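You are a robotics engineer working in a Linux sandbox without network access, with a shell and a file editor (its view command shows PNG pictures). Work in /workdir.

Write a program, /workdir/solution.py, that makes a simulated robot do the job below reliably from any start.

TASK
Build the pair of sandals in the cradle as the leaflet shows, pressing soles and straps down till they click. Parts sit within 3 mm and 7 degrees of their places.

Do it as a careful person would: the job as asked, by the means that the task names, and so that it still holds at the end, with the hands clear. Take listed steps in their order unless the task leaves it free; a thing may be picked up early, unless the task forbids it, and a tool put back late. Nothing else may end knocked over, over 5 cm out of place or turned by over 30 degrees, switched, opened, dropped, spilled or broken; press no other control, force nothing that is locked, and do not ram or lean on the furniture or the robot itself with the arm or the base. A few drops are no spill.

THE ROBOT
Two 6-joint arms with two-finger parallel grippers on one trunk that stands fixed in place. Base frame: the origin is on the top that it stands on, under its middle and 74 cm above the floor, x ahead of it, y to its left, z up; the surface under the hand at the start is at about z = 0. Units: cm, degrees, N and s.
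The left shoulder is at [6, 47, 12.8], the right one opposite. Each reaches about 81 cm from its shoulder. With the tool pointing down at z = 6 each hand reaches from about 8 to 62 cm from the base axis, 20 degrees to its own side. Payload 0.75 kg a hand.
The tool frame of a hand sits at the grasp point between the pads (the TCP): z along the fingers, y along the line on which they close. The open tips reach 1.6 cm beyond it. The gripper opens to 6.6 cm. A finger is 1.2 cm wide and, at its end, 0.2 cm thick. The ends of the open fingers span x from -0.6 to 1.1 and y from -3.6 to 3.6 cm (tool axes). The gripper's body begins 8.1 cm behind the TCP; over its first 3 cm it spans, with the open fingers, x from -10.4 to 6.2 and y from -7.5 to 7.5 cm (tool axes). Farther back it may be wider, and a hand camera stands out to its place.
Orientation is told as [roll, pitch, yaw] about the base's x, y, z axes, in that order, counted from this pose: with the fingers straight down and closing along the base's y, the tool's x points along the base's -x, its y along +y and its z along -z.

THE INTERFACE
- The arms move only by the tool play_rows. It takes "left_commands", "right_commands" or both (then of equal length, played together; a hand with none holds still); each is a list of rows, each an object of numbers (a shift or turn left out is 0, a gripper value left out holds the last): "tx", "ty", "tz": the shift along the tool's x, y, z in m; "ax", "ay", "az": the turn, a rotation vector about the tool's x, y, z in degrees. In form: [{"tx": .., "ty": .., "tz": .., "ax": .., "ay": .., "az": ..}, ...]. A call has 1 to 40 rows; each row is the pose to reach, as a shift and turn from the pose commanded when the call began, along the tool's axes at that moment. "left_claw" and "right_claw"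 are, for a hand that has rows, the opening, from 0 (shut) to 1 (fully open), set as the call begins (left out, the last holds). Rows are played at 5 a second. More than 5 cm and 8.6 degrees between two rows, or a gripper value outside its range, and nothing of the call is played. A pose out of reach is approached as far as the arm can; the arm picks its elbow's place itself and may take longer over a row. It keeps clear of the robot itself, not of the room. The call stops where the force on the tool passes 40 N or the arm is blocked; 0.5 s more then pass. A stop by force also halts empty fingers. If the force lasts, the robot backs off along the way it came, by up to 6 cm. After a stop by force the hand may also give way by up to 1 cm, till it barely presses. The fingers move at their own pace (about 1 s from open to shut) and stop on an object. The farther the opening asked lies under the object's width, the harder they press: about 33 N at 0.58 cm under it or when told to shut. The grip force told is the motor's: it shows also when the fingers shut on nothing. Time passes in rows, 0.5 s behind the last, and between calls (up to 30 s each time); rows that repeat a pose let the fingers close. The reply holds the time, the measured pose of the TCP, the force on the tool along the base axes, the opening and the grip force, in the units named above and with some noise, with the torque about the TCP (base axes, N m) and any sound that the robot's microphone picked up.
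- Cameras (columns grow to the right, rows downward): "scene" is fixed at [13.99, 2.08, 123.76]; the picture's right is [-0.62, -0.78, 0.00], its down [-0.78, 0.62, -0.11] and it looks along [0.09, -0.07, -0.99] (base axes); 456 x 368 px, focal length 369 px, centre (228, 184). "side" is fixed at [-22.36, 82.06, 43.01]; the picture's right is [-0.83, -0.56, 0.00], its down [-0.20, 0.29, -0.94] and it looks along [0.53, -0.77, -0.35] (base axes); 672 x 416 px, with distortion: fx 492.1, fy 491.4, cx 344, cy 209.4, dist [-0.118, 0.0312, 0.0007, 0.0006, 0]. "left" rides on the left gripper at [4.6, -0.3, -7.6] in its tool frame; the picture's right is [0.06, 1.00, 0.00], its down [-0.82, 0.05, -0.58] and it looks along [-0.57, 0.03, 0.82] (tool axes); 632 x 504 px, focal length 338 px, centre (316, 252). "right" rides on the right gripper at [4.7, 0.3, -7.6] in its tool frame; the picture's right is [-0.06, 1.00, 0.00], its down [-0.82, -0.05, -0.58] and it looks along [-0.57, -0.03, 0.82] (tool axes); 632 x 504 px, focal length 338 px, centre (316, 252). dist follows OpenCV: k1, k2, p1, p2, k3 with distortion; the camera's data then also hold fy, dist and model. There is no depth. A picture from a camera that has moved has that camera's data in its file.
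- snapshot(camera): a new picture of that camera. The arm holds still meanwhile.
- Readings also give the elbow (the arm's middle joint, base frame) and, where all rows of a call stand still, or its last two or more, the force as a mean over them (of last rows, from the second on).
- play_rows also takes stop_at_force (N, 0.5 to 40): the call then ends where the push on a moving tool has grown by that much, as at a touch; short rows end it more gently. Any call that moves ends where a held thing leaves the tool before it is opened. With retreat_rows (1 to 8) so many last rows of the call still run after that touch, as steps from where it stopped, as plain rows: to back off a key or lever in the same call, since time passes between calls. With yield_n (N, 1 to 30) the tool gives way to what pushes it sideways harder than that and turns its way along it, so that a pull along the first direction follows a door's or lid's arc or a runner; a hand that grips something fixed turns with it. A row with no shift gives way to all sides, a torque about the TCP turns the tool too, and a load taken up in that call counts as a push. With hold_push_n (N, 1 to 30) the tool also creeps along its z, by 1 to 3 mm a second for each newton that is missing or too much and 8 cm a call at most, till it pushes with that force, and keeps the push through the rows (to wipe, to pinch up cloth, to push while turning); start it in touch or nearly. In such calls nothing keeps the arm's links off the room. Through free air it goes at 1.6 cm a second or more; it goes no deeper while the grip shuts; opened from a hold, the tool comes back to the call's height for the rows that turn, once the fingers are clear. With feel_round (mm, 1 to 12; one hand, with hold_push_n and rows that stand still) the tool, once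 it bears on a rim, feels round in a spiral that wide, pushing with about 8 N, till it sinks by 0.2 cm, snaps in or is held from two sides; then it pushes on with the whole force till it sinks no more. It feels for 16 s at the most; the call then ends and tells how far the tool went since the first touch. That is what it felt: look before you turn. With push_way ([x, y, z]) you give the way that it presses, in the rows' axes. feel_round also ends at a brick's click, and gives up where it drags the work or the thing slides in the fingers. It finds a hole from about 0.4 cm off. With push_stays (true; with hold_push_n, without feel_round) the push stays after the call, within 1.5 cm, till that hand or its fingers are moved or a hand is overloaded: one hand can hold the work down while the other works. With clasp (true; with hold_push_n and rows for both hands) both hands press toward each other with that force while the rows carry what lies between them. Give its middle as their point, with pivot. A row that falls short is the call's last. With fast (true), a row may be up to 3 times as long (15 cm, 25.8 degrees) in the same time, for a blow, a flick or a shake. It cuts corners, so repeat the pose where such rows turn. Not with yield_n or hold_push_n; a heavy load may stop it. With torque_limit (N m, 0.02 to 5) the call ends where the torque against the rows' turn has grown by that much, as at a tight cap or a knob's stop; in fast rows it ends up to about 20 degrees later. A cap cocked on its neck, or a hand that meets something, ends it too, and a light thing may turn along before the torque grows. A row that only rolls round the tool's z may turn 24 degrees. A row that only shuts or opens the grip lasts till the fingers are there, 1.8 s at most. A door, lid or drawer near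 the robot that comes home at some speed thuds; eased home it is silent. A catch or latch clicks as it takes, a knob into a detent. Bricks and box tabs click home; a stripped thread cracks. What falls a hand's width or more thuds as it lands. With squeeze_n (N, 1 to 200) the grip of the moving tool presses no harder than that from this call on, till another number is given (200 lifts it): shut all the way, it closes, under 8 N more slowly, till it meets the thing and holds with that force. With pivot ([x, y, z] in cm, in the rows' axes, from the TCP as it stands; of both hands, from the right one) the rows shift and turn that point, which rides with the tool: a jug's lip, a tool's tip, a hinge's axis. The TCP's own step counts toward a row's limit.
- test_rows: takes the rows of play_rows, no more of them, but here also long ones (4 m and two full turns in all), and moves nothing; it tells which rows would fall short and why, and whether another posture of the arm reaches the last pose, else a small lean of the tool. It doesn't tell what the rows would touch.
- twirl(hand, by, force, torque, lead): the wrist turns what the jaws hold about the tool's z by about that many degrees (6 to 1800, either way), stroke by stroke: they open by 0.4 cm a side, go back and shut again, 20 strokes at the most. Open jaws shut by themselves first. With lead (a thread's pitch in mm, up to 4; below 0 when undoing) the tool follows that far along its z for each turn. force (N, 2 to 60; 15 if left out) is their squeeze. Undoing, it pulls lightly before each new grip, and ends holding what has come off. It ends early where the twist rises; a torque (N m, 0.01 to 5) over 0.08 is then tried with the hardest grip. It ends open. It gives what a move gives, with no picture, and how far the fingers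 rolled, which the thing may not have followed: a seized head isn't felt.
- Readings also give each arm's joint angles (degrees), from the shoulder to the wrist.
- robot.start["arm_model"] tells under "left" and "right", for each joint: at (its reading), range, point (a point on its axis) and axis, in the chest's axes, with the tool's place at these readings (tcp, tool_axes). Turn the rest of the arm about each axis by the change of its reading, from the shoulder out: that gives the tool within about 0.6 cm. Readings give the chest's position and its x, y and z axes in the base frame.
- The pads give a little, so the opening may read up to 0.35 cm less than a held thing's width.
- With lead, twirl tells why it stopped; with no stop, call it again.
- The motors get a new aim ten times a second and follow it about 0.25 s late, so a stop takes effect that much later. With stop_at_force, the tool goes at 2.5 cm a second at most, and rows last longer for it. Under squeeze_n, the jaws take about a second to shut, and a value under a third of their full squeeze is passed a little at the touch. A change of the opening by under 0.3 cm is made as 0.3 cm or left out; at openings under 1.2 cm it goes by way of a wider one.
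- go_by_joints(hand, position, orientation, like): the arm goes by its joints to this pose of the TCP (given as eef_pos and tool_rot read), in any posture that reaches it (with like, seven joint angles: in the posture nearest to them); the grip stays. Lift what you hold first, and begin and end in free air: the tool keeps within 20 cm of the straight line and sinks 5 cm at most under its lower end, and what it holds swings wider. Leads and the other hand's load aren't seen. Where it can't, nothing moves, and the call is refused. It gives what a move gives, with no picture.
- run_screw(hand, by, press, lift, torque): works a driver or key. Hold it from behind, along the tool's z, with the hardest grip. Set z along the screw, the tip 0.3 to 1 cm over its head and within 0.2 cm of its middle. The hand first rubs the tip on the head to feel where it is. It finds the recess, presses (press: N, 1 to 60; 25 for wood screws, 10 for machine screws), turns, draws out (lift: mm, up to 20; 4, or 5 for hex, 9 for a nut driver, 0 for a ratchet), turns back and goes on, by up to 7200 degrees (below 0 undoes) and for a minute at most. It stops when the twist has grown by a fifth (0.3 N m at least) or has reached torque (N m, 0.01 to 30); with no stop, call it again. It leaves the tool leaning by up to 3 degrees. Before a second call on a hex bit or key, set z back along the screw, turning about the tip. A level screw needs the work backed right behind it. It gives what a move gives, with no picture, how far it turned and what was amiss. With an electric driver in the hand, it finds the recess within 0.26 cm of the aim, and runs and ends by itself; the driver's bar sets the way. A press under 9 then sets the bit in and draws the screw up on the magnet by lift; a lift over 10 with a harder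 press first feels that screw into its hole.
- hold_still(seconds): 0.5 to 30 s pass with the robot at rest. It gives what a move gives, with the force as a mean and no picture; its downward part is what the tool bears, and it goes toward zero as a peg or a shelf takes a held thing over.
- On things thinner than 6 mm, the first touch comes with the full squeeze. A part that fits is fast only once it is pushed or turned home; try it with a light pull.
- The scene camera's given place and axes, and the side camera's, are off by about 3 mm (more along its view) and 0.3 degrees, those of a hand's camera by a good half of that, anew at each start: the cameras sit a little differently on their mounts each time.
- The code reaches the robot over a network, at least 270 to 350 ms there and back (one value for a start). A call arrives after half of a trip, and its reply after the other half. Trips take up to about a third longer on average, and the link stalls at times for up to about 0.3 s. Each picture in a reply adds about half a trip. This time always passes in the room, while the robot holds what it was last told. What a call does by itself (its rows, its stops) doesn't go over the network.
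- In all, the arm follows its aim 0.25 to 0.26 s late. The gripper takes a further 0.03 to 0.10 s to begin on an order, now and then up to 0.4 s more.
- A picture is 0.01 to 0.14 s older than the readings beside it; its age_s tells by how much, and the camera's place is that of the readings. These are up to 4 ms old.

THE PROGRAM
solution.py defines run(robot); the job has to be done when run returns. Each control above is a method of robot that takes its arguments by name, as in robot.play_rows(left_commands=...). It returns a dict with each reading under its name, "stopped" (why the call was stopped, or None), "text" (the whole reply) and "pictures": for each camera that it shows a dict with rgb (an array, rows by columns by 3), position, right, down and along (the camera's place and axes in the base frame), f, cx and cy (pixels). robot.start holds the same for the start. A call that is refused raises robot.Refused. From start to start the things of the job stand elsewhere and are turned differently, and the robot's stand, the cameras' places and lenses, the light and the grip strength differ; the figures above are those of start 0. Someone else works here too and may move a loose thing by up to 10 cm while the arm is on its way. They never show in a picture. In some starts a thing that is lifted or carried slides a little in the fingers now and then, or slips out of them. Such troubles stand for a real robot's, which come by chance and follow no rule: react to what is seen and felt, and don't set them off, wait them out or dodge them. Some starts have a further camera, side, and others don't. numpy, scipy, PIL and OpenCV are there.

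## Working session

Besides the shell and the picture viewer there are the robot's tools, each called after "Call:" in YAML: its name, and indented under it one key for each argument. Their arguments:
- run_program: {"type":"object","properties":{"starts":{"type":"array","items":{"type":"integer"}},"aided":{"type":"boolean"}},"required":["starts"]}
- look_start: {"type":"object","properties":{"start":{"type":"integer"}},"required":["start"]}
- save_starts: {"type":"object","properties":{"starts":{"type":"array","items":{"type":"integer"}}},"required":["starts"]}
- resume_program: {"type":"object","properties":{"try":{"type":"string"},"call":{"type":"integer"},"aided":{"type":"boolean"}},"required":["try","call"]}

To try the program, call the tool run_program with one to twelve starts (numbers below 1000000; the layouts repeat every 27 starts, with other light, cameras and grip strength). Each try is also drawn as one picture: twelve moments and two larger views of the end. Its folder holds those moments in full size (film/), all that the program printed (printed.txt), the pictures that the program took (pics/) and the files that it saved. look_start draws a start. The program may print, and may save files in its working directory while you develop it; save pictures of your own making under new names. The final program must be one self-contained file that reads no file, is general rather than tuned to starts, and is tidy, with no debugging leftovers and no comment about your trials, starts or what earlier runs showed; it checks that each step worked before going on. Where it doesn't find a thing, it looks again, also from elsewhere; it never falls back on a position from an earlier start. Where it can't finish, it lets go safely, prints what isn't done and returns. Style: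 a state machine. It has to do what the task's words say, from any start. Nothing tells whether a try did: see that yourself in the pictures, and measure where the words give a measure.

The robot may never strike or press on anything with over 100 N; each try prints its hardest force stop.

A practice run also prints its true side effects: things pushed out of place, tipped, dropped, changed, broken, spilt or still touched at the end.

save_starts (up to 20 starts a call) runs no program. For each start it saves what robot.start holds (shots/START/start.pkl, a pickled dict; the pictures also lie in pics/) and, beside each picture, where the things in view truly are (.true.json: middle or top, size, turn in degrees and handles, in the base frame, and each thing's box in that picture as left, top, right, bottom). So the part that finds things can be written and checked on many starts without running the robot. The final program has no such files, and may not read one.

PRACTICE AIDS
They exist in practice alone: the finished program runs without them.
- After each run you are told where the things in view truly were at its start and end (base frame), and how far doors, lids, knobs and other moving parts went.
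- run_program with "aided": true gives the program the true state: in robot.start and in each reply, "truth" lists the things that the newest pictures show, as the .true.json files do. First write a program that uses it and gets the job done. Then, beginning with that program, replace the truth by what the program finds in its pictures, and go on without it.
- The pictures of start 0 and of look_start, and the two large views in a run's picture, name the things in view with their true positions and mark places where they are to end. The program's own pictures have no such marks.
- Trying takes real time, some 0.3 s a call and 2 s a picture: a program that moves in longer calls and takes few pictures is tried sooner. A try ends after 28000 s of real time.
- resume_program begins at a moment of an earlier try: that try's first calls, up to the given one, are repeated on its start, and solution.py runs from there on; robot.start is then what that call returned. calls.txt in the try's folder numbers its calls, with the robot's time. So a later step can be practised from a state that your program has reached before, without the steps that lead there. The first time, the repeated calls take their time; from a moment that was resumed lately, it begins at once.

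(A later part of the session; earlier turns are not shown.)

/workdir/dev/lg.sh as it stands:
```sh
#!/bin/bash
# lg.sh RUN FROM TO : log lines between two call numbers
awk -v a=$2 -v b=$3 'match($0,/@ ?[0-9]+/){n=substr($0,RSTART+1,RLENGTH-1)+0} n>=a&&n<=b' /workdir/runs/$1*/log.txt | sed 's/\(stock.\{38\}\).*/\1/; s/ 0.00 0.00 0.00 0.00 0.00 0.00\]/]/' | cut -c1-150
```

Call:
run_program:
  starts: [63,64,65,66,67,68,69,70,71,72]
  aided: true

```text
start 63: the program ran to its end; ended at 1579 s after 784 calls; force stops 1, the hardest at 40 N; side effects: none; picture: runs/029_start63/film.png
truly, at the start (base frame, cm): left outsole middle [33.9, 15.4, 0.8], turned -4.0 degrees; heel cushion middle [51.8, 24.5, 0.8], turned 150.0 degrees; right outsole middle [33.3, -19.8, 0.8], turned 1.0 degrees; heel cushion middle [20.9, -52.5, 0.8], turned 177.0 degrees; left cork midsole middle [30.9, 24.9, 0.9], turned -2.0 degrees; left footbed middle [25.6, 35.9, 0.4], turned 12.0 degrees; heel strap middle [38.7, 36.5, 0.9], turned -96.0 degrees; ankle strap middle [47.7, -1.2, 0.8], turned 41.0 degrees; middle strap middle [50.7, 45.6, 0.8], turned -65.0 degrees; toe strap middle [33.7, 48.0, 0.8], turned -160.0 degrees; right cork midsole middle [30.2, -29.7, 0.9], turned -5.0 degrees; right footbed middle [28.8, -41.8, 0.4], turned -8.0 degrees; heel strap middle [13.3, -31.6, 0.9], turned -119.0 degrees; ankle strap middle [48.2, -10.4, 0.8], turned -102.0 degrees; middle strap middle [34.2, -39.4, 1.3], turned 82.0 degrees; toe strap middle [59.1, -28.9, 0.8], turned -7.0 degrees
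truly, at the end (base frame, cm): left outsole middle [32.1, 2.5, 2.0], turned 0.0 degrees; heel cushion middle [25.9, 2.6, 3.4], turned 146.0 degrees; right outsole middle [32.3, -8.6, 2.0], turned 0.0 degrees; heel cushion middle [26.0, -8.7, 3.4], turned 3.0 degrees; left cork midsole middle [32.1, 2.5, 3.0], turned 0.0 degrees; left footbed middle [32.1, 2.5, 3.9], turned 0.0 degrees; heel strap middle [26.3, 2.7, 5.1], turned 0.0 degrees; ankle strap middle [31.5, 2.7, 5.4], turned 180.0 degrees; middle strap middle [34.4, 2.7, 4.9], turned -180.0 degrees; toe strap middle [37.3, 2.4, 4.5], turned 180.0 degrees; right cork midsole middle [32.3, -8.6, 3.0], turned 0.0 degrees; right footbed middle [32.3, -8.6, 3.9], turned 0.0 degrees; heel strap middle [26.4, -8.7, 5.1], turned 0.0 degrees; ankle strap middle [31.6, -8.8, 5.4], turned -180.0 degrees; middle strap middle [34.5, -8.7, 4.9], turned -180.0 degrees; toe strap middle [37.4, -8.4, 4.5], turned -179.0 degrees
Both sandals are built.
calls 784 moves 24 troubles 9 1279s

start 64: the program ran to its end; ended at 1923 s after 973 calls; force stops 0; side effects: none; picture: runs/029_start64/film.png
truly, at the start (base frame, cm): left outsole middle [28.5, 13.9, 0.8], turned 5.0 degrees; heel cushion middle [11.3, 36.1, 0.8], turned 164.0 degrees; right outsole middle [29.0, -20.1, 0.8], turned -4.0 degrees; heel cushion middle [56.2, -44.0, 0.8], turned -105.0 degrees; left cork midsole middle [26.8, 25.1, 0.9], turned -4.0 degrees; left footbed middle [25.5, 34.8, 0.4], turned 5.0 degrees; heel strap middle [38.8, 34.6, 0.9], turned 75.0 degrees; ankle strap middle [42.4, 16.6, 0.8], turned 6.0 degrees; middle strap middle [37.7, 44.9, 0.8], turned 77.0 degrees; toe strap middle [61.1, 36.8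, 0.8], turned -7.0 degrees; right cork midsole middle [27.0, -31.0, 0.9], turned -7.0 degrees; right footbed middle [24.7, -43.2, 0.4], turned 10.0 degrees; heel strap middle [57.0, -26.6, 0.9], turned -51.0 degrees; ankle strap middle [14.2, -1.4, 0.8], turned -142.0 degrees; middle strap middle [46.0, 3.1, 0.8], turned 82.0 degrees; toe strap middle [33.9, -54.7, 0.8], turned 166.0 degrees
truly, at the end (base frame, cm): left outsole middle [32.2, 2.5, 2.0], turned 0.0 degrees; heel cushion middle [26.0, 2.6, 3.4], turned 105.0 degrees; right outsole middle [32.2, -8.5, 2.0], turned 0.0 degrees; heel cushion middle [25.9, -8.6, 3.4], turned -112.0 degrees; left cork midsole middle [32.2, 2.5, 3.0], turned 0.0 degrees; left footbed middle [32.2, 2.5, 3.9], turned 0.0 degrees; heel strap middle [26.4, 2.6, 5.1], turned 0.0 degrees; ankle strap middle [31.6, 2.7, 5.4], turned 179.0 degrees; middle strap middle [34.5, 2.7, 4.9], turned 179.0 degrees; toe strap middle [37.4, 2.4, 4.5], turned -179.0 degrees; right cork midsole middle [32.2, -8.5, 3.0], turned 0.0 degrees; right footbed middle [32.2, -8.5, 3.9], turned 0.0 degrees; heel strap middle [26.3, -8.7, 5.1], turned 0.0 degrees; ankle strap middle [31.5, -8.7, 5.4], turned 180.0 degrees; middle strap middle [34.4, -8.7, 4.9], turned 180.0 degrees; toe strap middle [37.3, -8.4, 4.5], turned -179.0 degrees
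Both sandals are built.
calls 973 moves 26 troubles 12 1507s

start 65: the program ran to its end; ended at 2019 s after 1036 calls; force stops 0; side effects: none; picture: runs/029_start65/film.png
truly, at the start (base frame, cm): left outsole middle [17.6, 12.5, 0.8], turned 1.0 degrees; heel cushion middle [19.7, 23.3, 0.8], turned 52.0 degrees; right outsole middle [33.8, -24.1, 0.8], turned 162.0 degrees; heel cushion middle [47.2, -54.2, 0.8], turned -131.0 degrees; left cork midsole middle [33.4, 23.1, 0.9], turned -1.0 degrees; left footbed middle [23.7, 37.4, 0.4], turned -20.0 degrees; heel strap middle [29.9, 49.7, 0.9], turned 17.0 degrees; ankle strap middle [46.8, 0.8, 0.8], turned -102.0 degrees; middle strap middle [24.6, 35.8, 1.5], turned -172.0 degrees; toe strap middle [42.9, 47.8, 0.8], turned -27.0 degrees; right cork midsole middle [37.2, -54.4, 0.9], turned -103.0 degrees; right footbed middle [24.4, -39.1, 0.4], turned -6.0 degrees; heel strap middle [23.3, -56.3, 0.9], turned 107.0 degrees; ankle strap middle [10.2, -28.5, 0.8], turned 69.0 degrees; middle strap middle [59.7, -43.7, 0.8], turned 70.0 degrees; toe strap middle [58.4, -30.1, 0.8], turned 163.0 degrees
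truly, at the end (base frame, cm): left outsole middle [32.2, 2.6, 2.0], turned 0.0 degrees; heel cushion middle [25.9, 2.6, 3.4], turned 9.0 degrees; right outsole middle [32.2, -8.6, 2.0], turned 0.0 degrees; heel cushion middle [26.0, -8.6, 3.4], turned -171.0 degrees; left cork midsole middle [32.2, 2.6, 3.0], turned 0.0 degrees; left footbed middle [32.2, 2.6, 3.9], turned 1.0 degrees; heel strap middle [26.3, 2.7, 5.1], turned 0.0 degrees; ankle strap middle [31.5, 2.8, 5.4], turned -180.0 degrees; middle strap middle [34.4, 2.8, 4.9], turned -180.0 degrees; toe strap middle [37.3, 2.5, 4.5], turned -179.0 degrees; right cork midsole middle [32.2, -8.6, 3.0], turned 0.0 degrees; right footbed middle [32.2, -8.6, 3.9], turned 0.0 degrees; heel strap middle [26.4, -8.8, 5.1], turned 0.0 degrees; ankle strap middle [31.5, -8.8, 5.4], turned -180.0 degrees; middle strap middle [34.5, -8.8, 4.9], turned -180.0 degrees; toe strap middle [37.4, -8.5, 4.5], turned -180.0 degrees
Both sandals are built.
calls 1036 moves 33 troubles 13 1525s

start 66: the program ran to its end; ended at 1781 s after 874 calls; force stops 0; side effects: none; picture: runs/029_start66/film.png
truly, at the start (base frame, cm): left outsole middle [28.1, 8.1, 0.8], turned 0.0 degrees; heel cushion middle [59.3, 18.3, 0.8], turned -163.0 degrees; right outsole middle [31.2, -26.0, 0.8], turned 5.0 degrees; heel cushion middle [42.4, -33.9, 0.8], turned 29.0 degrees; left cork midsole middle [32.5, 19.6, 0.9], turned 11.0 degrees; left footbed middle [33.1, 30.8, 0.4], turned 5.0 degrees; heel strap middle [47.2, 2.8, 1.0], turned -6.0 degrees; ankle strap middle [16.5, -6.6, 0.8], turned -162.0 degrees; middle strap middle [41.4, 33.6, 1.1], turned 24.0 degrees; toe strap middle [47.0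, 26.7, 2.0], turned 91.0 degrees; right cork midsole middle [30.7, -35.7, 0.9], turned 0.0 degrees; right footbed middle [26.2, -47.5, 0.4], turned -22.0 degrees; heel strap middle [37.8, -58.2, 0.9], turned -37.0 degrees; ankle strap middle [51.5, -12.3, 0.8], turned 134.0 degrees; middle strap middle [41.6, -47.4, 0.8], turned -64.0 degrees; toe strap middle [55.9, -45.7, 0.8], turned -19.0 degrees
truly, at the end (base frame, cm): left outsole middle [32.3, -2.4, 2.0], turned 0.0 degrees; heel cushion middle [26.1, -2.3, 3.4], turned 11.0 degrees; right outsole middle [32.2, -13.6, 2.0], turned 0.0 degrees; heel cushion middle [26.0, -13.6, 3.4], turned -125.0 degrees; left cork midsole middle [32.3, -2.4, 3.0], turned 0.0 degrees; left footbed middle [32.3, -2.4, 3.9], turned 0.0 degrees; heel strap middle [26.4, -2.2, 5.1], turned 0.0 degrees; ankle strap middle [31.6, -2.2, 5.4], turned -180.0 degrees; middle strap middle [34.5, -2.2, 4.9], turned 180.0 degrees; toe strap middle [37.4, -2.6, 4.5], turned 180.0 degrees; right cork midsole middle [32.2, -13.6, 3.0], turned 0.0 degrees; right footbed middle [32.2, -13.6, 3.9], turned -1.0 degrees; heel strap middle [26.4, -13.7, 5.1], turned -1.0 degrees; ankle strap middle [31.5, -13.8, 5.4], turned -179.0 degrees; middle strap middle [34.5, -13.8, 4.9], turned -180.0 degrees; toe strap middle [37.4, -13.5, 4.5], turned -180.0 degrees
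Both sandals are built.
calls 874 moves 24 troubles 7 1526s

start 67: the program ran to its end; ended at 2153 s after 1117 calls; force stops 0; side effects: none; picture: runs/029_start67/film.png
truly, at the start (base frame, cm): left outsole middle [30.0, 14.8, 0.8], turned 0.0 degrees; heel cushion middle [56.3, 35.9, 0.8], turned -63.0 degrees; right outsole middle [30.8, -19.5, 0.8], turned 1.0 degrees; heel cushion middle [58.1, -46.4, 0.8], turned 67.0 degrees; left cork midsole middle [28.9, 24.9, 0.9], turned 10.0 degrees; left footbed middle [32.3, 35.6, 0.4], turned -7.0 degrees; heel strap middle [31.5, 47.7, 0.9], turned -12.0 degrees; ankle strap middle [62.0, 24.0, 0.8], turned -109.0 degrees; middle strap middle [39.7, 38.0, 1.2], turned 76.0 degrees; toe strap middle [27.6, 37.0, 1.5], turned 96.0 degrees; right cork midsole middle [29.4, -30.3, 0.9], turned 2.0 degrees; right footbed middle [31.8, -42.5, 0.4], turned -22.0 degrees; heel strap middle [31.1, -44.9, 1.2], turned -97.0 degrees; ankle strap middle [62.1, -32.6, 0.8], turned 93.0 degrees; middle strap middle [9.3, -28.6, 0.8], turned -9.0 degrees; toe strap middle [42.1, -30.1, 0.8], turned 42.0 degrees
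truly, at the end (base frame, cm): left outsole middle [32.2, 2.5, 2.0], turned 0.0 degrees; heel cushion middle [26.0, 2.6, 3.4], turned -92.0 degrees; right outsole middle [32.3, -8.6, 2.0], turned 0.0 degrees; heel cushion middle [26.0, -8.7, 3.4], turned -73.0 degrees; left cork midsole middle [32.2, 2.5, 3.0], turned 0.0 degrees; left footbed middle [32.2, 2.5, 3.9], turned 0.0 degrees; heel strap middle [26.4, 2.6, 5.1], turned 1.0 degrees; ankle strap middle [31.5, 2.7, 5.4], turned -180.0 degrees; middle strap middle [34.5, 2.7, 4.9], turned 180.0 degrees; toe strap middle [37.4, 2.4, 4.5], turned 179.0 degrees; right cork midsole middle [32.3, -8.6, 3.0], turned 0.0 degrees; right footbed middle [32.3, -8.6, 3.9], turned 0.0 degrees; heel strap middle [26.4, -8.8, 5.1], turned 0.0 degrees; ankle strap middle [31.6, -8.8, 5.4], turned -180.0 degrees; middle strap middle [34.5, -8.8, 4.9], turned -180.0 degrees; toe strap middle [37.4, -8.5, 4.5], turned -180.0 degrees
Both sandals are built.
calls 1117 moves 33 troubles 9 1674s

start 68: the program ran to its end; ended at 6793 s after 3777 calls; force stops 24, the hardest at 47 N; side effects: none; picture: runs/029_start68/film.png
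truly, at the start (base frame, cm): left outsole middle [28.7, 14.5, 0.8], turned 7.0 degrees; heel cushion middle [56.8, 36.1, 0.8], turned -41.0 degrees; right outsole middle [23.4, -20.5, 0.8], turned -7.0 degrees; heel cushion middle [25.5, -57.1, 0.8], turned -48.0 degrees; left cork midsole middle [33.0, 24.7, 0.9], turned 6.0 degrees; left footbed middle [30.7, 34.6, 0.4], turned 0.0 degrees; heel strap middle [38.1, 45.0, 0.9], turned -130.0 degrees; ankle strap middle [46.9, 3.3, 0.8], turned 125.0 degrees; middle strap middle [15.0, 33.2, 0.8], turned -72.0 degrees; toe strap middle [25.1, 48.9, 0.8], turned -53.0 degrees; right cork midsole middle [29.8, -30.1, 0.9], turned -1.0 degrees; right footbed middle [25.9, -45.2, 0.4], turned 5.0 degrees; heel strap middle [31.7, -42.4, 1.2], turned -110.0 degrees; ankle strap middle [39.9, -19.8, 0.8], turned -163.0 degrees; middle strap middle [41.7, -50.6, 0.8], turned -70.0 degrees; toe strap middle [60.9, -45.9, 0.8], turned 59.0 degrees
truly, at the end (base frame, cm): left outsole middle [32.1, 2.5, 2.0], turned 0.0 degrees; heel cushion middle [25.9, 2.6, 3.4], turned 147.0 degrees; right outsole middle [35.9, -5.7, 2.4], turned 1.0 degrees; heel cushion middle [26.0, -8.9, 3.1], turned 160.0 degrees; left cork midsole middle [32.1, 2.5, 3.0], turned 0.0 degrees; left footbed middle [30.7, 34.6, 0.4], turned 0.0 degrees; heel strap middle [38.1, 45.0, 0.9], turned -130.0 degrees; ankle strap middle [46.9, 3.3, 0.8], turned 125.0 degrees; middle strap middle [15.0, 33.2, 0.8], turned -72.0 degrees; toe strap middle [25.1, 48.9, 0.8], turned -53.0 degrees; right cork midsole middle [32.3, -9.4, 3.0], turned -6.0 degrees; right footbed middle [25.9, -45.2, 0.4], turned 5.0 degrees; heel strap middle [31.7, -42.4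, 1.2], turned -110.0 degrees; ankle strap middle [40.0, -19.7, 0.8], turned -162.0 degrees; middle strap middle [41.7, -50.6, 0.8], turned -70.0 degrees; toe strap middle [60.9, -45.9, 0.8], turned 59.0 degrees
Not done: right heel cushion, left footbed, right footbed, left toe strap, right toe strap, left middle strap, right middle strap, left ankle strap, right ankle strap, left heel strap, right heel strap, the click of a cork midsole. Last trouble: no loose heel cushion is to be found.
calls 3777 moves 53 troubles 25 6228s

start 69: the program ran to its end; ended at 1899 s after 918 calls; force stops 0; side effects: none; picture: runs/029_start69/film.png
truly, at the start (base frame, cm): left outsole middle [30.7, 14.7, 0.8], turned 0.0 degrees; heel cushion middle [62.3, 18.8, 0.8], turned -146.0 degrees; right outsole middle [28.9, -20.8, 0.8], turned 3.0 degrees; heel cushion middle [59.7, -40.1, 0.8], turned -123.0 degrees; left cork midsole middle [24.1, 23.8, 0.9], turned 177.0 degrees; left footbed middle [25.6, 38.3, 0.4], turned 2.0 degrees; heel strap middle [33.4, 45.3, 0.9], turned 96.0 degrees; ankle strap middle [59.6, 42.3, 0.8], turned 60.0 degrees; middle strap middle [43.0, 16.4, 0.8], turned -1.0 degrees; toe strap middle [49.3, 46.7, 0.8], turned -42.0 degrees; right cork midsole middle [30.2, -31.1, 0.9], turned -5.0 degrees; right footbed middle [27.0, -42.0, 0.4], turned 0.0 degrees; heel strap middle [26.3, -54.0, 0.9], turned 61.0 degrees; ankle strap middle [21.8, -12.9, 2.9], turned 32.0 degrees; middle strap middle [52.5, -41.0, 0.8], turned 65.0 degrees; toe strap middle [35.4, -45.9, 1.2], turned -52.0 degrees
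truly, at the end (base frame, cm): left outsole middle [32.1, 2.6, 2.0], turned 0.0 degrees; heel cushion middle [25.9, 2.6, 3.4], turned -127.0 degrees; right outsole middle [32.2, -8.5, 2.0], turned 0.0 degrees; heel cushion middle [26.0, -8.5, 3.4], turned -85.0 degrees; left cork midsole middle [32.1, 2.6, 3.0], turned 0.0 degrees; left footbed middle [32.1, 2.6, 3.9], turned 0.0 degrees; heel strap middle [26.3, 2.7, 5.1], turned 1.0 degrees; ankle strap middle [31.5, 2.8, 5.4], turned 180.0 degrees; middle strap middle [34.4, 2.8, 4.9], turned 180.0 degrees; toe strap middle [37.3, 2.5, 4.5], turned -180.0 degrees; right cork midsole middle [32.2, -8.5, 3.0], turned -1.0 degrees; right footbed middle [32.2, -8.5, 3.9], turned 0.0 degrees; heel strap middle [14.0, -19.6, 2.6], turned -102.0 degrees; ankle strap middle [31.5, -8.7, 5.4], turned 180.0 degrees; middle strap middle [34.5, -8.7, 4.9], turned 180.0 degrees; toe strap middle [37.4, -8.5, 4.5], turned -180.0 degrees
Not done: right heel strap. Last trouble: the right arm finds no free way.
calls 918 moves 44 troubles 25 1531s

start 70: the program ran to its end; ended at 1694 s after 880 calls; force stops 0; side effects: none; picture: runs/029_start70/film.png
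truly, at the start (base frame, cm): left outsole middle [58.5, 34.9, 0.8], turned 109.0 degrees; heel cushion middle [18.8, 47.6, 0.8], turned 71.0 degrees; right outsole middle [23.4, -21.0, 0.8], turned -4.0 degrees; heel cushion middle [34.8, -49.5, 0.8], turned -130.0 degrees; left cork midsole middle [12.7, 22.0, 0.9], turned 166.0 degrees; left footbed middle [33.4, 29.5, 0.4], turned -6.0 degrees; heel strap middle [45.1, 10.9, 1.6], turned 140.0 degrees; ankle strap middle [36.1, 28.9, 1.5], turned 177.0 degrees; middle strap middle [28.9, 16.1, 0.8], turned -88.0 degrees; toe strap middle [29.5, 42.2, 0.8], turned 14.0 degrees; right cork midsole middle [31.8, -30.9, 0.9], turned 5.0 degrees; right footbed middle [29.2, -40.2, 0.4], turned -1.0 degrees; heel strap middle [27.5, -43.2, 1.1], turned -7.0 degrees; ankle strap middle [63.8, -32.9, 0.8], turned -28.0 degrees; middle strap middle [52.4, -35.2, 0.8], turned -97.0 degrees; toe strap middle [42.4, -52.0, 0.8], turned 166.0 degrees
truly, at the end (base frame, cm): left outsole middle [32.3, 2.5, 2.0], turned 0.0 degrees; heel cushion middle [26.0, 2.5, 3.4], turned -61.0 degrees; right outsole middle [32.3, -8.6, 2.0], turned 0.0 degrees; heel cushion middle [26.0, -8.6, 3.4], turned 109.0 degrees; left cork midsole middle [32.3, 2.5, 3.0], turned 0.0 degrees; left footbed middle [32.3, 2.5, 3.9], turned 0.0 degrees; heel strap middle [26.4, 2.6, 5.1], turned 0.0 degrees; ankle strap middle [31.6, 2.7, 5.4], turned 180.0 degrees; middle strap middle [34.5, 2.7, 4.9], turned 180.0 degrees; toe strap middle [37.4, 2.4, 4.5], turned 180.0 degrees; right cork midsole middle [32.3, -8.6, 3.0], turned 0.0 degrees; right footbed middle [32.3, -8.6, 3.9], turned 0.0 degrees; heel strap middle [26.4, -8.7, 5.1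], turned 0.0 degrees; ankle strap middle [31.6, -8.8, 5.4], turned -180.0 degrees; middle strap middle [34.5, -8.8, 4.9], turned -180.0 degrees; toe strap middle [37.4, -8.4, 4.5], turned -179.0 degrees
Both sandals are built.
calls 880 moves 29 troubles 10 1357s

start 71: the program ran to its end; ended at 1703 s after 893 calls; force stops 0; side effects: none; picture: runs/029_start71/film.png
truly, at the start (base frame, cm): left outsole middle [27.3, 13.9, 0.8], turned 8.0 degrees; heel cushion middle [30.8, 41.7, 0.8], turned -170.0 degrees; right outsole middle [23.1, -20.2, 0.8], turned -171.0 degrees; heel cushion middle [42.8, -54.2, 0.8], turned -121.0 degrees; left cork midsole middle [30.4, 23.8, 0.9], turned -1.0 degrees; left footbed middle [30.7, 34.6, 0.4], turned 0.0 degrees; heel strap middle [28.2, 48.0, 0.9], turned 10.0 degrees; ankle strap middle [40.2, 48.8, 0.8], turned -68.0 degrees; middle strap middle [56.8, 31.5, 0.8], turned -153.0 degrees; toe strap middle [25.0, 32.7, 1.4], turned -105.0 degrees; right cork midsole middle [21.4, -31.0, 0.9], turned -5.0 degrees; right footbed middle [34.0, -44.6, 0.4], turned 4.0 degrees; heel strap middle [64.3, -25.1, 0.9], turned -28.0 degrees; ankle strap middle [46.3, -4.8, 0.8], turned 133.0 degrees; middle strap middle [37.8, -33.7, 0.8], turned -108.0 degrees; toe strap middle [24.5, -48.1, 1.2], turned -160.0 degrees
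truly, at the end (base frame, cm): left outsole middle [32.2, 2.5, 2.0], turned 0.0 degrees; heel cushion middle [26.0, 2.5, 3.4], turned -169.0 degrees; right outsole middle [32.2, -8.5, 2.0], turned 1.0 degrees; heel cushion middle [25.9, -8.6, 3.4], turned 104.0 degrees; left cork midsole middle [32.2, 2.5, 3.0], turned 0.0 degrees; left footbed middle [32.2, 2.5, 3.9], turned 0.0 degrees; heel strap middle [26.4, 2.6, 5.1], turned 0.0 degrees; ankle strap middle [31.5, 2.7, 5.4], turned -180.0 degrees; middle strap middle [34.5, 2.7, 4.9], turned -180.0 degrees; toe strap middle [37.4, 2.4, 4.5], turned 180.0 degrees; right cork midsole middle [32.2, -8.5, 3.0], turned 0.0 degrees; right footbed middle [32.2, -8.6, 3.9], turned 1.0 degrees; heel strap middle [26.3, -8.7, 5.1], turned 0.0 degrees; ankle strap middle [31.5, -8.8, 5.4], turned -179.0 degrees; middle strap middle [34.4, -8.7, 4.9], turned -179.0 degrees; toe strap middle [37.3, -8.4, 4.5], turned -179.0 degrees
Both sandals are built.
calls 893 moves 47 troubles 1 1337s

start 72: the program ran to its end; ended at 1583 s after 778 calls; force stops 0; side effects: none; picture: runs/029_start72/film.png
truly, at the start (base frame, cm): left outsole middle [23.8, 19.5, 0.8], turned -120.0 degrees; heel cushion middle [40.9, 47.9, 0.8], turned 22.0 degrees; right outsole middle [30.5, -20.4, 0.8], turned 8.0 degrees; heel cushion middle [8.0, -17.1, 0.8], turned -42.0 degrees; left cork midsole middle [47.4, -4.4, 0.9], turned 90.0 degrees; left footbed middle [20.2, 35.5, 0.4], turned -4.0 degrees; heel strap middle [30.5, 35.3, 1.0], turned -102.0 degrees; ankle strap middle [37.5, 23.7, 0.8], turned -9.0 degrees; middle strap middle [36.0, 42.2, 0.8], turned 144.0 degrees; toe strap middle [54.3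, 21.4, 0.8], turned 169.0 degrees; right cork midsole middle [30.3, -30.5, 0.9], turned -2.0 degrees; right footbed middle [32.3, -40.0, 0.4], turned 3.0 degrees; heel strap middle [37.9, -48.3, 0.9], turned -173.0 degrees; ankle strap middle [11.8, -2.4, 0.8], turned 179.0 degrees; middle strap middle [65.3, -41.2, 0.8], turned -88.0 degrees; toe strap middle [54.7, -34.7, 0.8], turned 30.0 degrees
truly, at the end (base frame, cm): left outsole middle [32.2, 2.5, 2.0], turned 0.0 degrees; heel cushion middle [26.0, 2.5, 3.4], turned 125.0 degrees; right outsole middle [32.3, -8.5, 2.0], turned 0.0 degrees; heel cushion middle [26.0, -8.5, 3.4], turned 139.0 degrees; left cork midsole middle [32.2, 2.5, 3.0], turned 0.0 degrees; left footbed middle [32.2, 2.5, 3.9], turned 0.0 degrees; heel strap middle [26.4, 2.6, 5.1], turned 0.0 degrees; ankle strap middle [31.6, 2.7, 5.4], turned 180.0 degrees; middle strap middle [34.5, 2.7, 4.9], turned 179.0 degrees; toe strap middle [37.4, 2.4, 4.5], turned -180.0 degrees; right cork midsole middle [32.3, -8.5, 3.0], turned 0.0 degrees; right footbed middle [32.3, -8.5, 3.9], turned 0.0 degrees; heel strap middle [26.4, -8.6, 5.1], turned 0.0 degrees; ankle strap middle [31.6, -8.7, 5.4], turned 179.0 degrees; middle strap middle [34.5, -8.7, 4.9], turned 180.0 degrees; toe strap middle [37.4, -8.5, 4.5], turned 180.0 degrees
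Both sandals are built.
calls 778 moves 23 troubles 4 1374s
```

```bash
cd /workdir; python3 dev/sm.py 029 > /tmp/sm.txt; grep -E '==|!!|rest' /tmp/sm.txt | sed 's/carry held thing left tool (injected) !![0-9]* weigh_up [a-z ]* isn.t in fingers/DROP/g' | cut -c1-900
```

```text
== 029_start63
heel strap -1    @782 +139 go(r c0.5 w4.3 b-8) !!659 DROP aside:hee(r c14.5 w4.3 b-180) !!683 carry held thing left tool (injected) unseen ->aside !!689 carry held thing left tool (injected) unseen ->aside unseen FORCE !!697 set_down stopped in row 3 (right hand): force on too ->aside !!703 carry held thing left tool (injected) unseen ->aside !!709 carry held thing left tool (injected) !!710 recover stopped in row 3 (right hand): held thing left t !!713 weigh_up heel strap isn't in fingers aside:hee(r c6.5 w4.3 b-135) go(r c0.4 w4.3 b-8) go(r c0.5 w4.3 b-8) go(r c0.5 w4.3 b-8) ins6 snap F30
== 029_start64
outsole 1        @242 +129 go(l c2.3 w5.0 b0) !!128 DROP OFF[0.31 1.22 1.00] go(l c2.3 w5.0 b0) !!159 DROP OFF[0.82 0.56 0.50] go(l c3.3 w5.0 b0) !!190 DROP OFF[0.71 0.63 0.60] rub9.00 OFF[0.68 0.66 0.53] go(l c2.3 w5.0 b0) ins3 rub0.03 
cork midsole 1   @283 +41 go(l c2.0 w5.0 b0) !!244 approach cork midsole isn't where it was go(l c2.0 w5.0 b0) ins6 rub0.11 snap F14
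cork midsole -1  @351 +68 go(r c2.0 w5.0 b0) !!298 DROP go(r c4.6 w5.2 b0) ins9 rub0.08 snap F16
heel cushion 1   @434 +54 go(l c21.4 w2.3 b21) !!395 DROP go(l c12.5 w2.3 b-0) ins3 
== 029_start65
footbed -1       @392 +49 go(r c2.0 w4.9 b0) !!351 take footbed isn't where it was go(r c2.0 w4.9 b0) ins3 rub0.09 snap F27
middle strap -1  @628 +79 aside:mid(r c4.2 w5.3 b75) go(r c2.0 w5.3 b48) !!579 approach middle strap isn't where it was go(r c2.0 w5.3 b48) ins12 snap F20
heel strap 1     @951 +231 go(l c2.6 w4.3 b-32) !!735 DROP aside:hee(r c2.6 w4.3 b-60) !!764 DROP aside:hee(r c16.2 w1.3 b180) aside:hee(r c9.4 w4.3 b-120) !!812 DROP aside:hee(r c9.5 w4.3 b-135) !!841 DROP aside:hee(l c6.5 w4.3 b-135) !!873 DROP aside:hee(l c5.5 w4.3 b60) go(l c0.5 w4.3 b-8) !!908 approach heel strap isn't where it was go(l c0.5 w4.3 b-8) ins9 snap F26
== 029_start66
outsole 1        @156 +156 go(r c2.0 w5.0 b0) !!106 DROP OFF[0.50 1.06 0.62] go(l c2.3 w5.0 b0) ins9 rub0.02 
heel cushion -1  @346 +91 go(l c12.8 w2.3 b-15) !!270 take stopped in row 1 (left hand): held thing left t go(l c12.8 w2.3 b-15) go(l c12.8 w2.3 b-15) !!299 DROP OFF[6.32 1.34 0.88] OFF[6.30 12.56 0.89] go(r c12.8 w2.3 b0) ins6 
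heel cushion 1   @410 +64 go(l c12.8 w2.3 b0) !!362 DROP OFF[4.50 1.36 0.94] go(l c12.8 w2.3 b-0) ins9 rub0.50 rub0.24 
== 029_start67
heel strap -1    @853 +124 go(l c2.5 w4.3 b-24) ins39 rub1.65 rub1.61 !!803 DROP go(r c0.4 w4.3 b-8) ins9 snap F22
heel strap 1     @1115 +262 aside:hee(r c24.6 w1.3 b180) aside:hee(r c19.1 w1.3 b180) !!868 DROP go(l c0.5 w4.3 b-8) !!899 DROP aside:hee(l c16.2 w1.3 b180) !!931 DROP aside:hee(l c6.5 w4.3 b-150) go(l c0.5 w4.3 b-8) !!966 approach heel strap isn't where it was aside:hee(l c16.2 w1.3 b-180) aside:hee(l c9.4 w4.3 b-135) go(l c0.4 w4.3 b-8) go(l c0.5 w4.3 b-8) go(l c0.5 w4.3 b-8) ins30 rub1.71 rub1.31 ins21 rub1.26 rub0.49 rub0.11 snap F20
== 029_start68
outsole 1        @157 +157 go(r c2.0 w5.0 b0) !!114 DROP go(l c2.0 w5.0 b0) ins6 rub0.09 
outsole -1       @215 +58 go(r c3.3 w5.0 b0) !!185 DROP OFF[0.60 0.20 0.55] rub9.00 
cork midsole 1   @424 +209 go(r c2.0 w5.0 b0) !!226 carry stopped in row 7 (right hand): held thing left the !!229 weigh_up cork midsole isn't in fingers go(r c3.2 w5.0 b-14) ins6 rub0.96 rub0.95 !!263 DROP FORCE FORCE FORCE FORCE FORCE FORCE !!357 press cork midsole doesn't click go(l c2.0 w5.0 b0) !!384 DROP go(l c2.0 w5.0 b0) ins3 rub0.17 snap F14
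cork midsole -1  @3609 +3185 go(r c2.3 w5.0 b0) ins3 rub0.97 rub0.93 ins6 rub0.97 rub0.97 ins3 rub0.95 rub0.94 ins3 rub0.94 rub0.94 ins3 rub0.98 rub0.93 ->aside go(r c2.0 w5.0 b0) ins6 rub0.93 rub0.94 ins6 rub0.94 rub0.94 ins6 rub0.95 rub0.95 ins3 rub0.92 rub0.92 ins3 rub0.97 rub0.94 ->aside go(r c2.0 w5.0 b0) ins6 rub0.94 rub0.97 ins3 rub0.94 rub0.93 ins6 rub0.93 rub0.92 ins3 rub0.96 rub0.94 ins6 rub0.93 rub0.93 ->aside go(r c2.0 w5.0 b0) ins3 rub0.93 rub0.94 ins3 rub0.91 rub0.94 ins3 rub0.95 rub0.92 ins6 rub0.93 rub0.90 ins3 rub0.96 rub0.95 ->aside go(r c2.0 w5.0 b0) ins6 rub0.96 rub0.96 ins3 rub0.94 rub0.94 ins3 rub0.94 rub0.93 ins6 rub0.92 rub0.92 ins3 rub0.95 rub0.94 ->aside go(r c2.0 w5.0 b0) ins9 rub0.93 rub0.91 ins3 rub0.92 rub0.93 ins3 rub0.91 rub0.91 ins3 rub0.93 rub0.92 ins6 rub0.96 rub0.93 ->aside go(r c2.0 w5.0 b0) ins6 rub0.95 rub0.96 ins3 rub0.92 rub0.92 ins3 rub0.91 rub0.
heel cushion 1   @3777 +168 go(r c12.8 w2.3 b-2) ins9 !!3640 inspect cradle doesn't look as it should OFF[0.06 11.66 0.58] OFF[0.11 0.52 0.64] go(l c12.5 w2.3 b0) ins27 rub1.00 rub0.98 ins21 rub1.00 rub0.99 ins27 rub0.84 rub0.45 
== 029_start69
rest aside:hee(r c2.5 w4.3 b-90) !!620 DROP aside:hee(r c16.3 w1.3 b-180) aside:hee(r c9.4 w4.3 b-135) !!669 DROP aside:hee(r c6.5 w4.3 b-135) go(r c0.4 w4.3 b-8) go(r c0.5 w4.3 b-8) go(r c0.5 w4.3 b-8) !!725 DROP aside:hee(r c13.3 w0.3 b-135) !!740 approach right arm finds no free way aside:hee(r c13.3 w0.3 b-135) !!750 approach right arm finds no free way aside:hee(r c13.3 w0.3 b-135) !!760 approach right arm finds no free way aside:hee(r c13.3 w0.3 b-135) !!770 approach right arm finds no free way aside:hee(r c13.3 w0.3 b-135) !!780 approach right arm finds no free way aside:hee(r c13.3 w0.3 b-135) !!790 approach right arm finds no free way aside:hee(r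 c13.3 w0.3 b-135) !!798 approach right arm finds no free way aside:hee(r c13.3 w0.3 b-135) !!808 approach right arm finds no free way aside:hee(r c13.3 w0.3 b-135) !!818 approach right arm finds no free way aside:hee(r c13.3 w0.3 b-135)
== 029_start70
outsole 1        @153 +153 go(r c2.0 w5.0 b0) !!108 DROP go(l c2.0 w5.0 b0) ins3 rub0.08 
outsole -1       @205 +52 go(r c5.0 w5.2 b0) !!168 DROP go(r c3.9 w5.0 b-14) ins3 rub0.02 
cork midsole 1   @311 +75 go(l c2.0 w5.0 b0) !!255 DROP go(l c3.1 w5.2 b0) go(l c3.2 w5.0 b0) ins6 rub0.14 snap F14
heel cushion 1   @368 +57 go(l c14.4 w2.3 b-29) !!325 DROP go(l c12.6 w2.3 b-0) ins9 rub0.48 rub0.14 
heel cushion -1  @419 +51 go(r c12.5 w2.3 b-0) !!383 DROP go(r c13.4 w2.3 b30) ins3 
== 029_start71
footbed 1        @355 +64 aside:toe(l c1.3 w5.5 b48) go(l c2.0 w4.9 b0) !!313 approach footbed isn't where it was go(l c2.0 w4.9 b0) ins3 rub0.05 snap F26
== 029_start72
outsole 1        @156 +156 go(r c2.0 w5.0 b0) !!114 DROP go(l c2.0 w5.0 b0) ins3 rub0.10 
heel cushion 1   @350 +71 go(l c12.5 w2.3 b0) !!294 DROP aside:hee(l c21.2 w1.6 b90) go(l c13.4 w2.3 b45) ins6 rub0.92 rub0.45 
```

```bash
cd /workdir && dev/lg.sh 029_start68 180 360 | cut -c1-140 | grep -v close_in | head -110
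```

```text
  weigh_up @181 271s
    held 182 [-0.00 -0.03 0.02 -0.09 0.02 0.20] [118 117] sq -0.055 op 4.14 truth d=[-0.51 0.07 -0.22] yaw 1.0 tilt 2
INJECTED drop 185 outsole [30.3 -8.2 7.4]
TROUBLE 185 carry held thing left the tool (injected)
  recover @185 275s
  weigh_up @187 276s
TROUBLE 188 weigh_up the outsole isn't in the fingers
  recover @188 277s
  search @191 279s
    confirm 201 True moved [0.56 0.14 0.18] 1.8 [685 633] truth d=[-0.44 0.14 -0.02] yaw 0.0 tilt 2
    in_place False [0.60 0.20 0.55] [0.58 0.14 0.28 0.26 -1.78 0.42] [685 633]
    stock 4 views: 15 loose 1 built; cork midso
    in_place True [0.61 0.20 0.55] [0.59 0.14 0.29 0.39 -1.70 0.42] [892 350]
  tamp @201 290s
    sink 211 0.70 went [0.16 0.00 -0.50] F [-1.0, -1.4, 2.5] 
    rub 212 went [-0.12 0.09 -0.25] F [2.9, 4.3, 3.3] proud 9.00 op 0.0
  inspect @214 306s
    register 215 [0.05 0.03 0.01 0.03 0.20 -0.06] [424 387]
    confirm 215 True moved [0.12 0.09 0.04] 0.2 [185 101] truth d=[-0.97 0.09 -0.27] yaw 1.0 tilt 2
    in_place True [0.13 0.12 0.04] [0.12 0.09 0.04 0.01 0.01 0.20] [185 101]
DONE outsole -1 @ 215
  approach @215 306s
MOVE cork midsole -1 at [29 -30 1] c2.0 right w5.0+1.6 b0 q [38 -1 135 -1 45 40] > [58 25 91 -1 63 58] 
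    confirm 217 True moved [0.01 -0.00 0.01] 0.0 [258 258] truth d=[-0.43 0.13 -0.01] yaw -1.0 tilt 0
  take @217 309s
    confirm 221 True moved [0.00 0.01 -0.02] 0.0 [515 511] truth d=[-0.43 0.15 -0.03] yaw -1.0 tilt 0
    sink 222 1.72 went [0.10 0.04 -1.79] F [0.2, 1.4, 2.2] 
  weigh_up @224 316s
    held 225 [0.01 0.01 -0.05 -0.21 0.15 0.57] [242 238] sq 0.000 op 5.07 truth d=[-0.49 0.13 -0.04] yaw -2.0 tilt 0
    STOPPED 226 stopped in row 7 (right hand): the held thing left the tool; the commanded pose is now the measured one
TROUBLE 226 carry stopped in row 7 (right hand): the held thing left the tool; the commanded pose is now the measured one
  recover @226 318s
  weigh_up @228 319s
TROUBLE 229 weigh_up the cork midsole isn't in the fingers
  recover @229 320s
  search @232 322s
    confirm 237 False moved [0.00 0.00 0.00] 0.0 [370  86] truth d=[-1.29 -22.00 2.21] yaw 6.0 tilt 0
    confirm 237 False moved [0.00 0.00 0.00] 0.0 [744 208] truth d=[-1.39 15.10 1.41] yaw -16.0 tilt 15
    stock 2 views: 14 loose 2 built; cork midso
  approach @237 327s
MOVE cork midsole -1 at [33 -23 2] c3.2 right w5.0+1.6 b-14 q [32 9 123 26 48 28] > [53 31 83 10 74 49] 
    confirm 239 True moved [-0.02 -0.01 0.06] 0.2 [258 258] truth d=[-0.42 0.09 -0.05] yaw -16.0 tilt 15
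  take @239 330s
    confirm 243 True moved [0.00 0.02 0.03] 0.5 [526 508] truth d=[-0.41 0.11 -0.02] yaw -16.0 tilt 15
    sink 244 1.78 went [-0.05 -0.01 -1.63] F [-0.4, 1.0, 3.2] 
  weigh_up @246 338s
    held 247 [-0.01 -0.00 0.00 0.21 -0.11 -0.17] [249 247] sq 0.000 op 5.04 truth d=[-0.41 0.18 -0.05] yaw -15.0 tilt 15
  aim @248 341s
    held 249 [0.00 -0.00 -0.00 0.10 0.04 0.01] [249 248] sq 0.000 op 5.04 truth d=[-0.53 0.12 0.01] yaw 0.0 tilt 0
    register 249 [-0.02 -0.02 -0.01 0.19 0.16 0.24 0.00 0.00 0.00 -0.02 0.03 -0.06] [192 151]
    held 256 [-0.01 -0.00 0.01 -0.06 -1.12 -0.12] [249 248] sq 0.000 op 5.04 truth d=[-0.51 0.11 0.01] yaw 0.0 tilt 1
    register 256 [-0.03 0.01 0.03 0.11 0.09 0.23 0.00 0.00 0.00 -0.01 0.04 -0.10] [149 131]
  insert @256 351s
    rub 257 went [0.19 0.32 -0.09] F [3.3, 3.6, 7.1] proud 0.96 op 5.04
    rub 258 went [-0.18 -0.07 0.00] F [0.2, 0.0, 0.8] proud 0.95 op 5.01
  weigh_up @259 362s
    held 260 [-0.02 -0.00 0.01 -0.03 -1.66 -0.07] [248 248] sq 0.000 op 5.01 truth d=[-0.51 0.11 -0.02] yaw 0.0 tilt 2
INJECTED drop 263 cork midsole [29.7 -8.6 8.4]
TROUBLE 263 carry held thing left the tool (injected)
  recover @263 367s
  weigh_up @265 368s
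TROUBLE 266 weigh_up the cork midsole isn't in the fingers
  recover @266 369s
  search @269 371s
    confirm 279 False moved [0.00 0.00 0.00] 0.0 [1114  523] truth d=[-0.39 11.40 -0.89] yaw 0.0 tilt 13
    confirm 279 True moved [-0.09 -0.15 0.24] 0.6 [1110  633] truth d=[-0.48 0.14 -0.65] yaw 0.0 tilt 13
    in_place True [0.13 0.25 0.34] [-0.09 -0.15 0.34 0.02 -0.04 0.61] [1110  633]
    stock 4 views: 14 loose 2 built; cork midso
    in_place True [0.13 0.25 0.34] [-0.09 -0.15 0.34 0.02 -0.04 0.61] [1110  633]
  press @279 383s
    sink 286 0.81 went [0.02 0.06 -0.06] F [-0.4, 0.5, 13.9] 
    bear 287 6 went [0.01 0.00 0.00] [0.6 -0.5 -0.0] F [0.9, 1.2, 18.5]
    bear 288 6 went [0.00 0.01 -0.01] [0.0 -0.0 0.0] F [-3.3, -4.3, 21.4]
    bear 289 6 went [-0.00 -0.00 0.01] [-0.0 0.0 0.0] F [-4.7, -5.4, 24.7]
    bear 290 6 went [-0.01 0.01 -0.01] [-0.0 0.0 0.0] F [-4.3, -4.2, 30.7]
    bear 291 6 went [-0.01 -0.00 -0.01] [-0.0 0.0 -0.0] F [-3.0, -2.6, 38.5]
    STOPPED 292 stopped in row 3 (right hand): the force on the tool passed its limit at 40 N (the readings are from after the stop); the co
    bear 292 6 went [-0.06 0.08 0.04] [0.1 0.0 0.1] F [2.3, 1.1, 0.6]
    sink 302 0.85 went [0.02 0.02 -0.00] F [-2.2, -3.3, 16.7] 
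    bear 303 6 went [0.02 0.02 -0.01] [0.3 -0.2 -0.0] F [-2.5, -1.7, 21.2]
    bear 304 6 went [0.01 0.01 0.00] [0.2 -0.2 -0.0] F [0.0, 0.3, 25.9]
    bear 305 6 went [0.02 0.02 -0.01] [0.2 0.0 -0.1] F [-1.2, 0.9, 32.3]
    bear 306 6 went [0.00 0.00 -0.01] [0.1 0.1 -0.1] F [-3.4, -3.0, 34.5]
    bear 307 6 went [-0.01 0.00 0.01] [-0.0 0.1 -0.0] F [-7.6, -7.7, 35.8]
    STOPPED 308 stopped in row 3 (right hand): the force on the tool passed its limit at 42 N (the readings are from after the stop); the co
    bear 308 6 went [0.02 -0.03 -0.00] [-0.1 0.0 -0.1] F [-0.7, 0.0, 1.1]
    sink 315 0.71 went [-0.07 0.04 -0.12] F [-2.9, -2.9, 14.0] 
    bear 316 6 went [0.01 0.05 -0.00] [0.1 -0.1 -0.3] F [-2.0, -2.3, 19.7]
    bear 317 6 went [0.01 0.02 -0.01] [0.0 -0.2 0.0] F [-1.7, -0.6, 25.8]
    bear 318 6 went [-0.01 0.01 0.00] [0.1 0.1 -0.1] F [-2.5, 0.5, 30.1]
    bear 319 6 went [-0.01 0.01 -0.01] [-0.1 0.0 -0.1] F [-5.8, -6.7, 29.4]
    STOPPED 320 stopped in row 3 (right hand): the force on the tool passed its limit at 41 N (the readings are from after the stop); the co
    bear 320 6 went [0.01 -0.00 0.02] [0.0 -0.0 -0.1] F [0.4, 2.0, 3.1]
    sink 330 0.76 went [0.01 0.03 0.01] F [-2.6, -1.6, 15.2] 
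    bear 331 8 went [0.00 0.02 -0.01] [0.2 -0.1 -0.0] F [-4.7, -3.7, 21.4]
    bear 332 8 went [0.01 0.01 -0.01] [0.1 -0.0 -0.0] F [-2.3, -1.4, 29.4]
    STOPPED 333 stopped in row 3 (right hand): the force on the tool passed its limit at 41 N (the readings are from after the stop); the co
    bear 333 12 went [0.03 0.00 0.01] [0.0 -0.1 -0.1] F [1.0, 2.0, 1.3]
    sink 340 0.84 went [0.00 0.02 0.01] F [-1.1, -0.4, 14.9] 
    bear 341 8 went [0.01 0.01 -0.02] [0.2 -0.2 0.0] F [-4.0, -2.6, 20.6]
    bear 342 8 went [0.01 0.01 0.00] [0.0 -0.0 -0.0] F [-1.7, -0.3, 29.6]
    bear 343 12 went [-0.00 0.01 -0.00] [0.2 0.2 -0.1] F [-2.4, -2.9, 38.0]
    STOPPED 344 stopped in row 2 (right hand): the force on the tool passed its limit at 46 N (the readings are from after the stop); the co
    bear 344 26 went [0.03 -0.02 0.02] [0.0 -0.0 -0.1] F [1.6, 0.8, 0.6]
    sink 351 0.69 went [-0.10 0.29 -0.12] F [-2.5, -1.1, 9.8] 
    bear 352 8 went [0.01 0.01 -0.01] [0.2 -0.1 0.0] F [-1.1, 1.3, 19.7]
    bear 353 8 went [-0.00 0.01 -0.01] [0.2 -0.2 -0.0] F [-0.9, 0.6, 26.2]
    bear 354 12 went [0.00 -0.01 -0.01] [-0.1 -0.0 0.0] F [-0.6, -0.1, 33.6]
    STOPPED 355 stopped in row 3 (right hand): the force on the tool passed its limit at 46 N (the readings are from after the stop); the co
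    bear 355 26 went [-0.02 -0.03 0.01] [-0.0 0.1 -0.1] F [-2.1, -3.1, 24.5]
```

```bash
cd /workdir && sed -n '/== 029_start71/,/== 029_start72/p' /tmp/sm.txt | cut -c1-600; dev/lg.sh 029_start69 726 750 | cut -c1-160
```

```text
== 029_start71
outsole -1       @131 +131 go(r c2.3 w5.0 b0) ins12 rub0.06 
outsole 1        @155 +24 go(l c2.3 w5.0 b0) ins6 rub0.01 
cork midsole 1   @203 +48 go(l c2.1 w5.0 b-14) ins12 rub0.08 snap F17
cork midsole -1  @237 +34 go(r c2.0 w5.0 b0) ins3 rub0.08 snap F14
heel cushion -1  @266 +29 go(r c12.5 w2.3 b-0) ins3 rub0.49 
heel cushion 1   @291 +25 go(l c12.5 w2.3 b0) ins6 
footbed 1        @355 +64 aside:toe(l c1.3 w5.5 b48) go(l c2.0 w4.9 b0) !!313 approach footbed isn't where it was go(l c2.0 w4.9 b0) ins3 rub0.05 snap F26
footbed -1       @472 +117 aside:toe(r c2.2 w5.5 b105) aside:toe(r c1.5 w0.3 b102) aside:toe(r c2.1 w5.5 b105) aside:toe(r c1.5 w0.3 b102) aside:toe(r c2.1 w5.5 b105) aside:toe(r c1.5 w0.3 b102) aside:toe(r c2.1 w5.5 b105) aside:toe(r c1.5 w0.3 b102) aside:toe(r c2.1 w5.5 b105) aside:toe(r c2.1 w0.3 b90) aside:toe(r c1.5 w0.3 b102) aside:toe(r c2.1 w5.5 b105) aside:toe(r c2.0 w0.3 b90) aside:toe(r c1.5 w0.3 b102) aside:toe(r c2.1 w5.5 b105) aside:toe(r c2.0 w0.3 b90) aside:toe(r c1.5 w0.3 b102) aside:toe(r c2.1 w5.5 b105) aside:toe(r c1.5 w0.3 b102) aside:toe(r c2.1 w5.5 b105) aside:toe(r c1.5
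toe strap -1     @509 +37 go(r c2.0 w5.5 b48) ins6 snap F26
toe strap 1      @556 +47 go(l c2.0 w5.5 b48) ins3 rub1.30 rub0.56 rub0.11 snap F24
middle strap 1   @630 +74 aside:mid(l c4.1 w5.3 b90) go(l c2.0 w5.3 b48) ins9 rub1.15 rub0.56 rub0.13 snap F23
middle strap -1  @689 +59 aside:mid(r c4.1 w5.3 b90) go(r c2.0 w5.3 b48) ins6 snap F26
ankle strap -1   @737 +48 aside:ank(r c2.6 w4.6 b75) go(r c0.4 w4.6 b54) ins3 snap F20
ankle strap 1    @771 +34 go(l c1.5 w4.6 b54) ins6 snap F28
heel strap 1     @806 +35 go(l c1.7 w4.3 b-24) ins6 rub0.97 rub0.26 snap F25
heel strap -1    @891 +85 aside:hee(r c7.2 w0.3 b-45) go(r c0.5 w4.3 b-8) ins33 rub1.24 rub0.55 rub0.10 snap F25
== 029_start72
  weigh_up @727 1159s
TROUBLE 728 weigh_up the heel strap isn't in the fingers
  recover @728 1160s
  search @731 1162s
    confirm 739 False moved [0.00 0.00 0.00] 0.0 [439 193] truth d=[0.39 -11.36 0.12] yaw 1.0 tilt 0
    stock 3 views: 1 loose 15 built; heel strap
  approach @739 1179s
MOVE heel strap -1 at [14 -20 3] c13.3 right w0.3+1.8 b-135 q [54 -21 163 112 20 -126] > [44 25 114 40 92 28] ASIDE [13 -18 2]
TROUBLE 740 approach the right arm finds no free way
  recover @740 1186s
  search @743 1189s
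    confirm 750 False moved [0.00 0.00 0.00] 0.0 [373 331] truth d=[0.39 -11.36 0.12] yaw 1.0 tilt 0
    stock 3 views: 1 loose 15 built; heel strap
  approach @750 1201s
MOVE heel strap -1 at [14 -20 3] c13.3 right w0.3+1.8 b-135 q [54 -21 163 112 20 -126] > [44 25 114 40 92 28] ASIDE [13 -18 2]
TROUBLE 750 approach the right arm finds no free way
  recover @750 1206s
```

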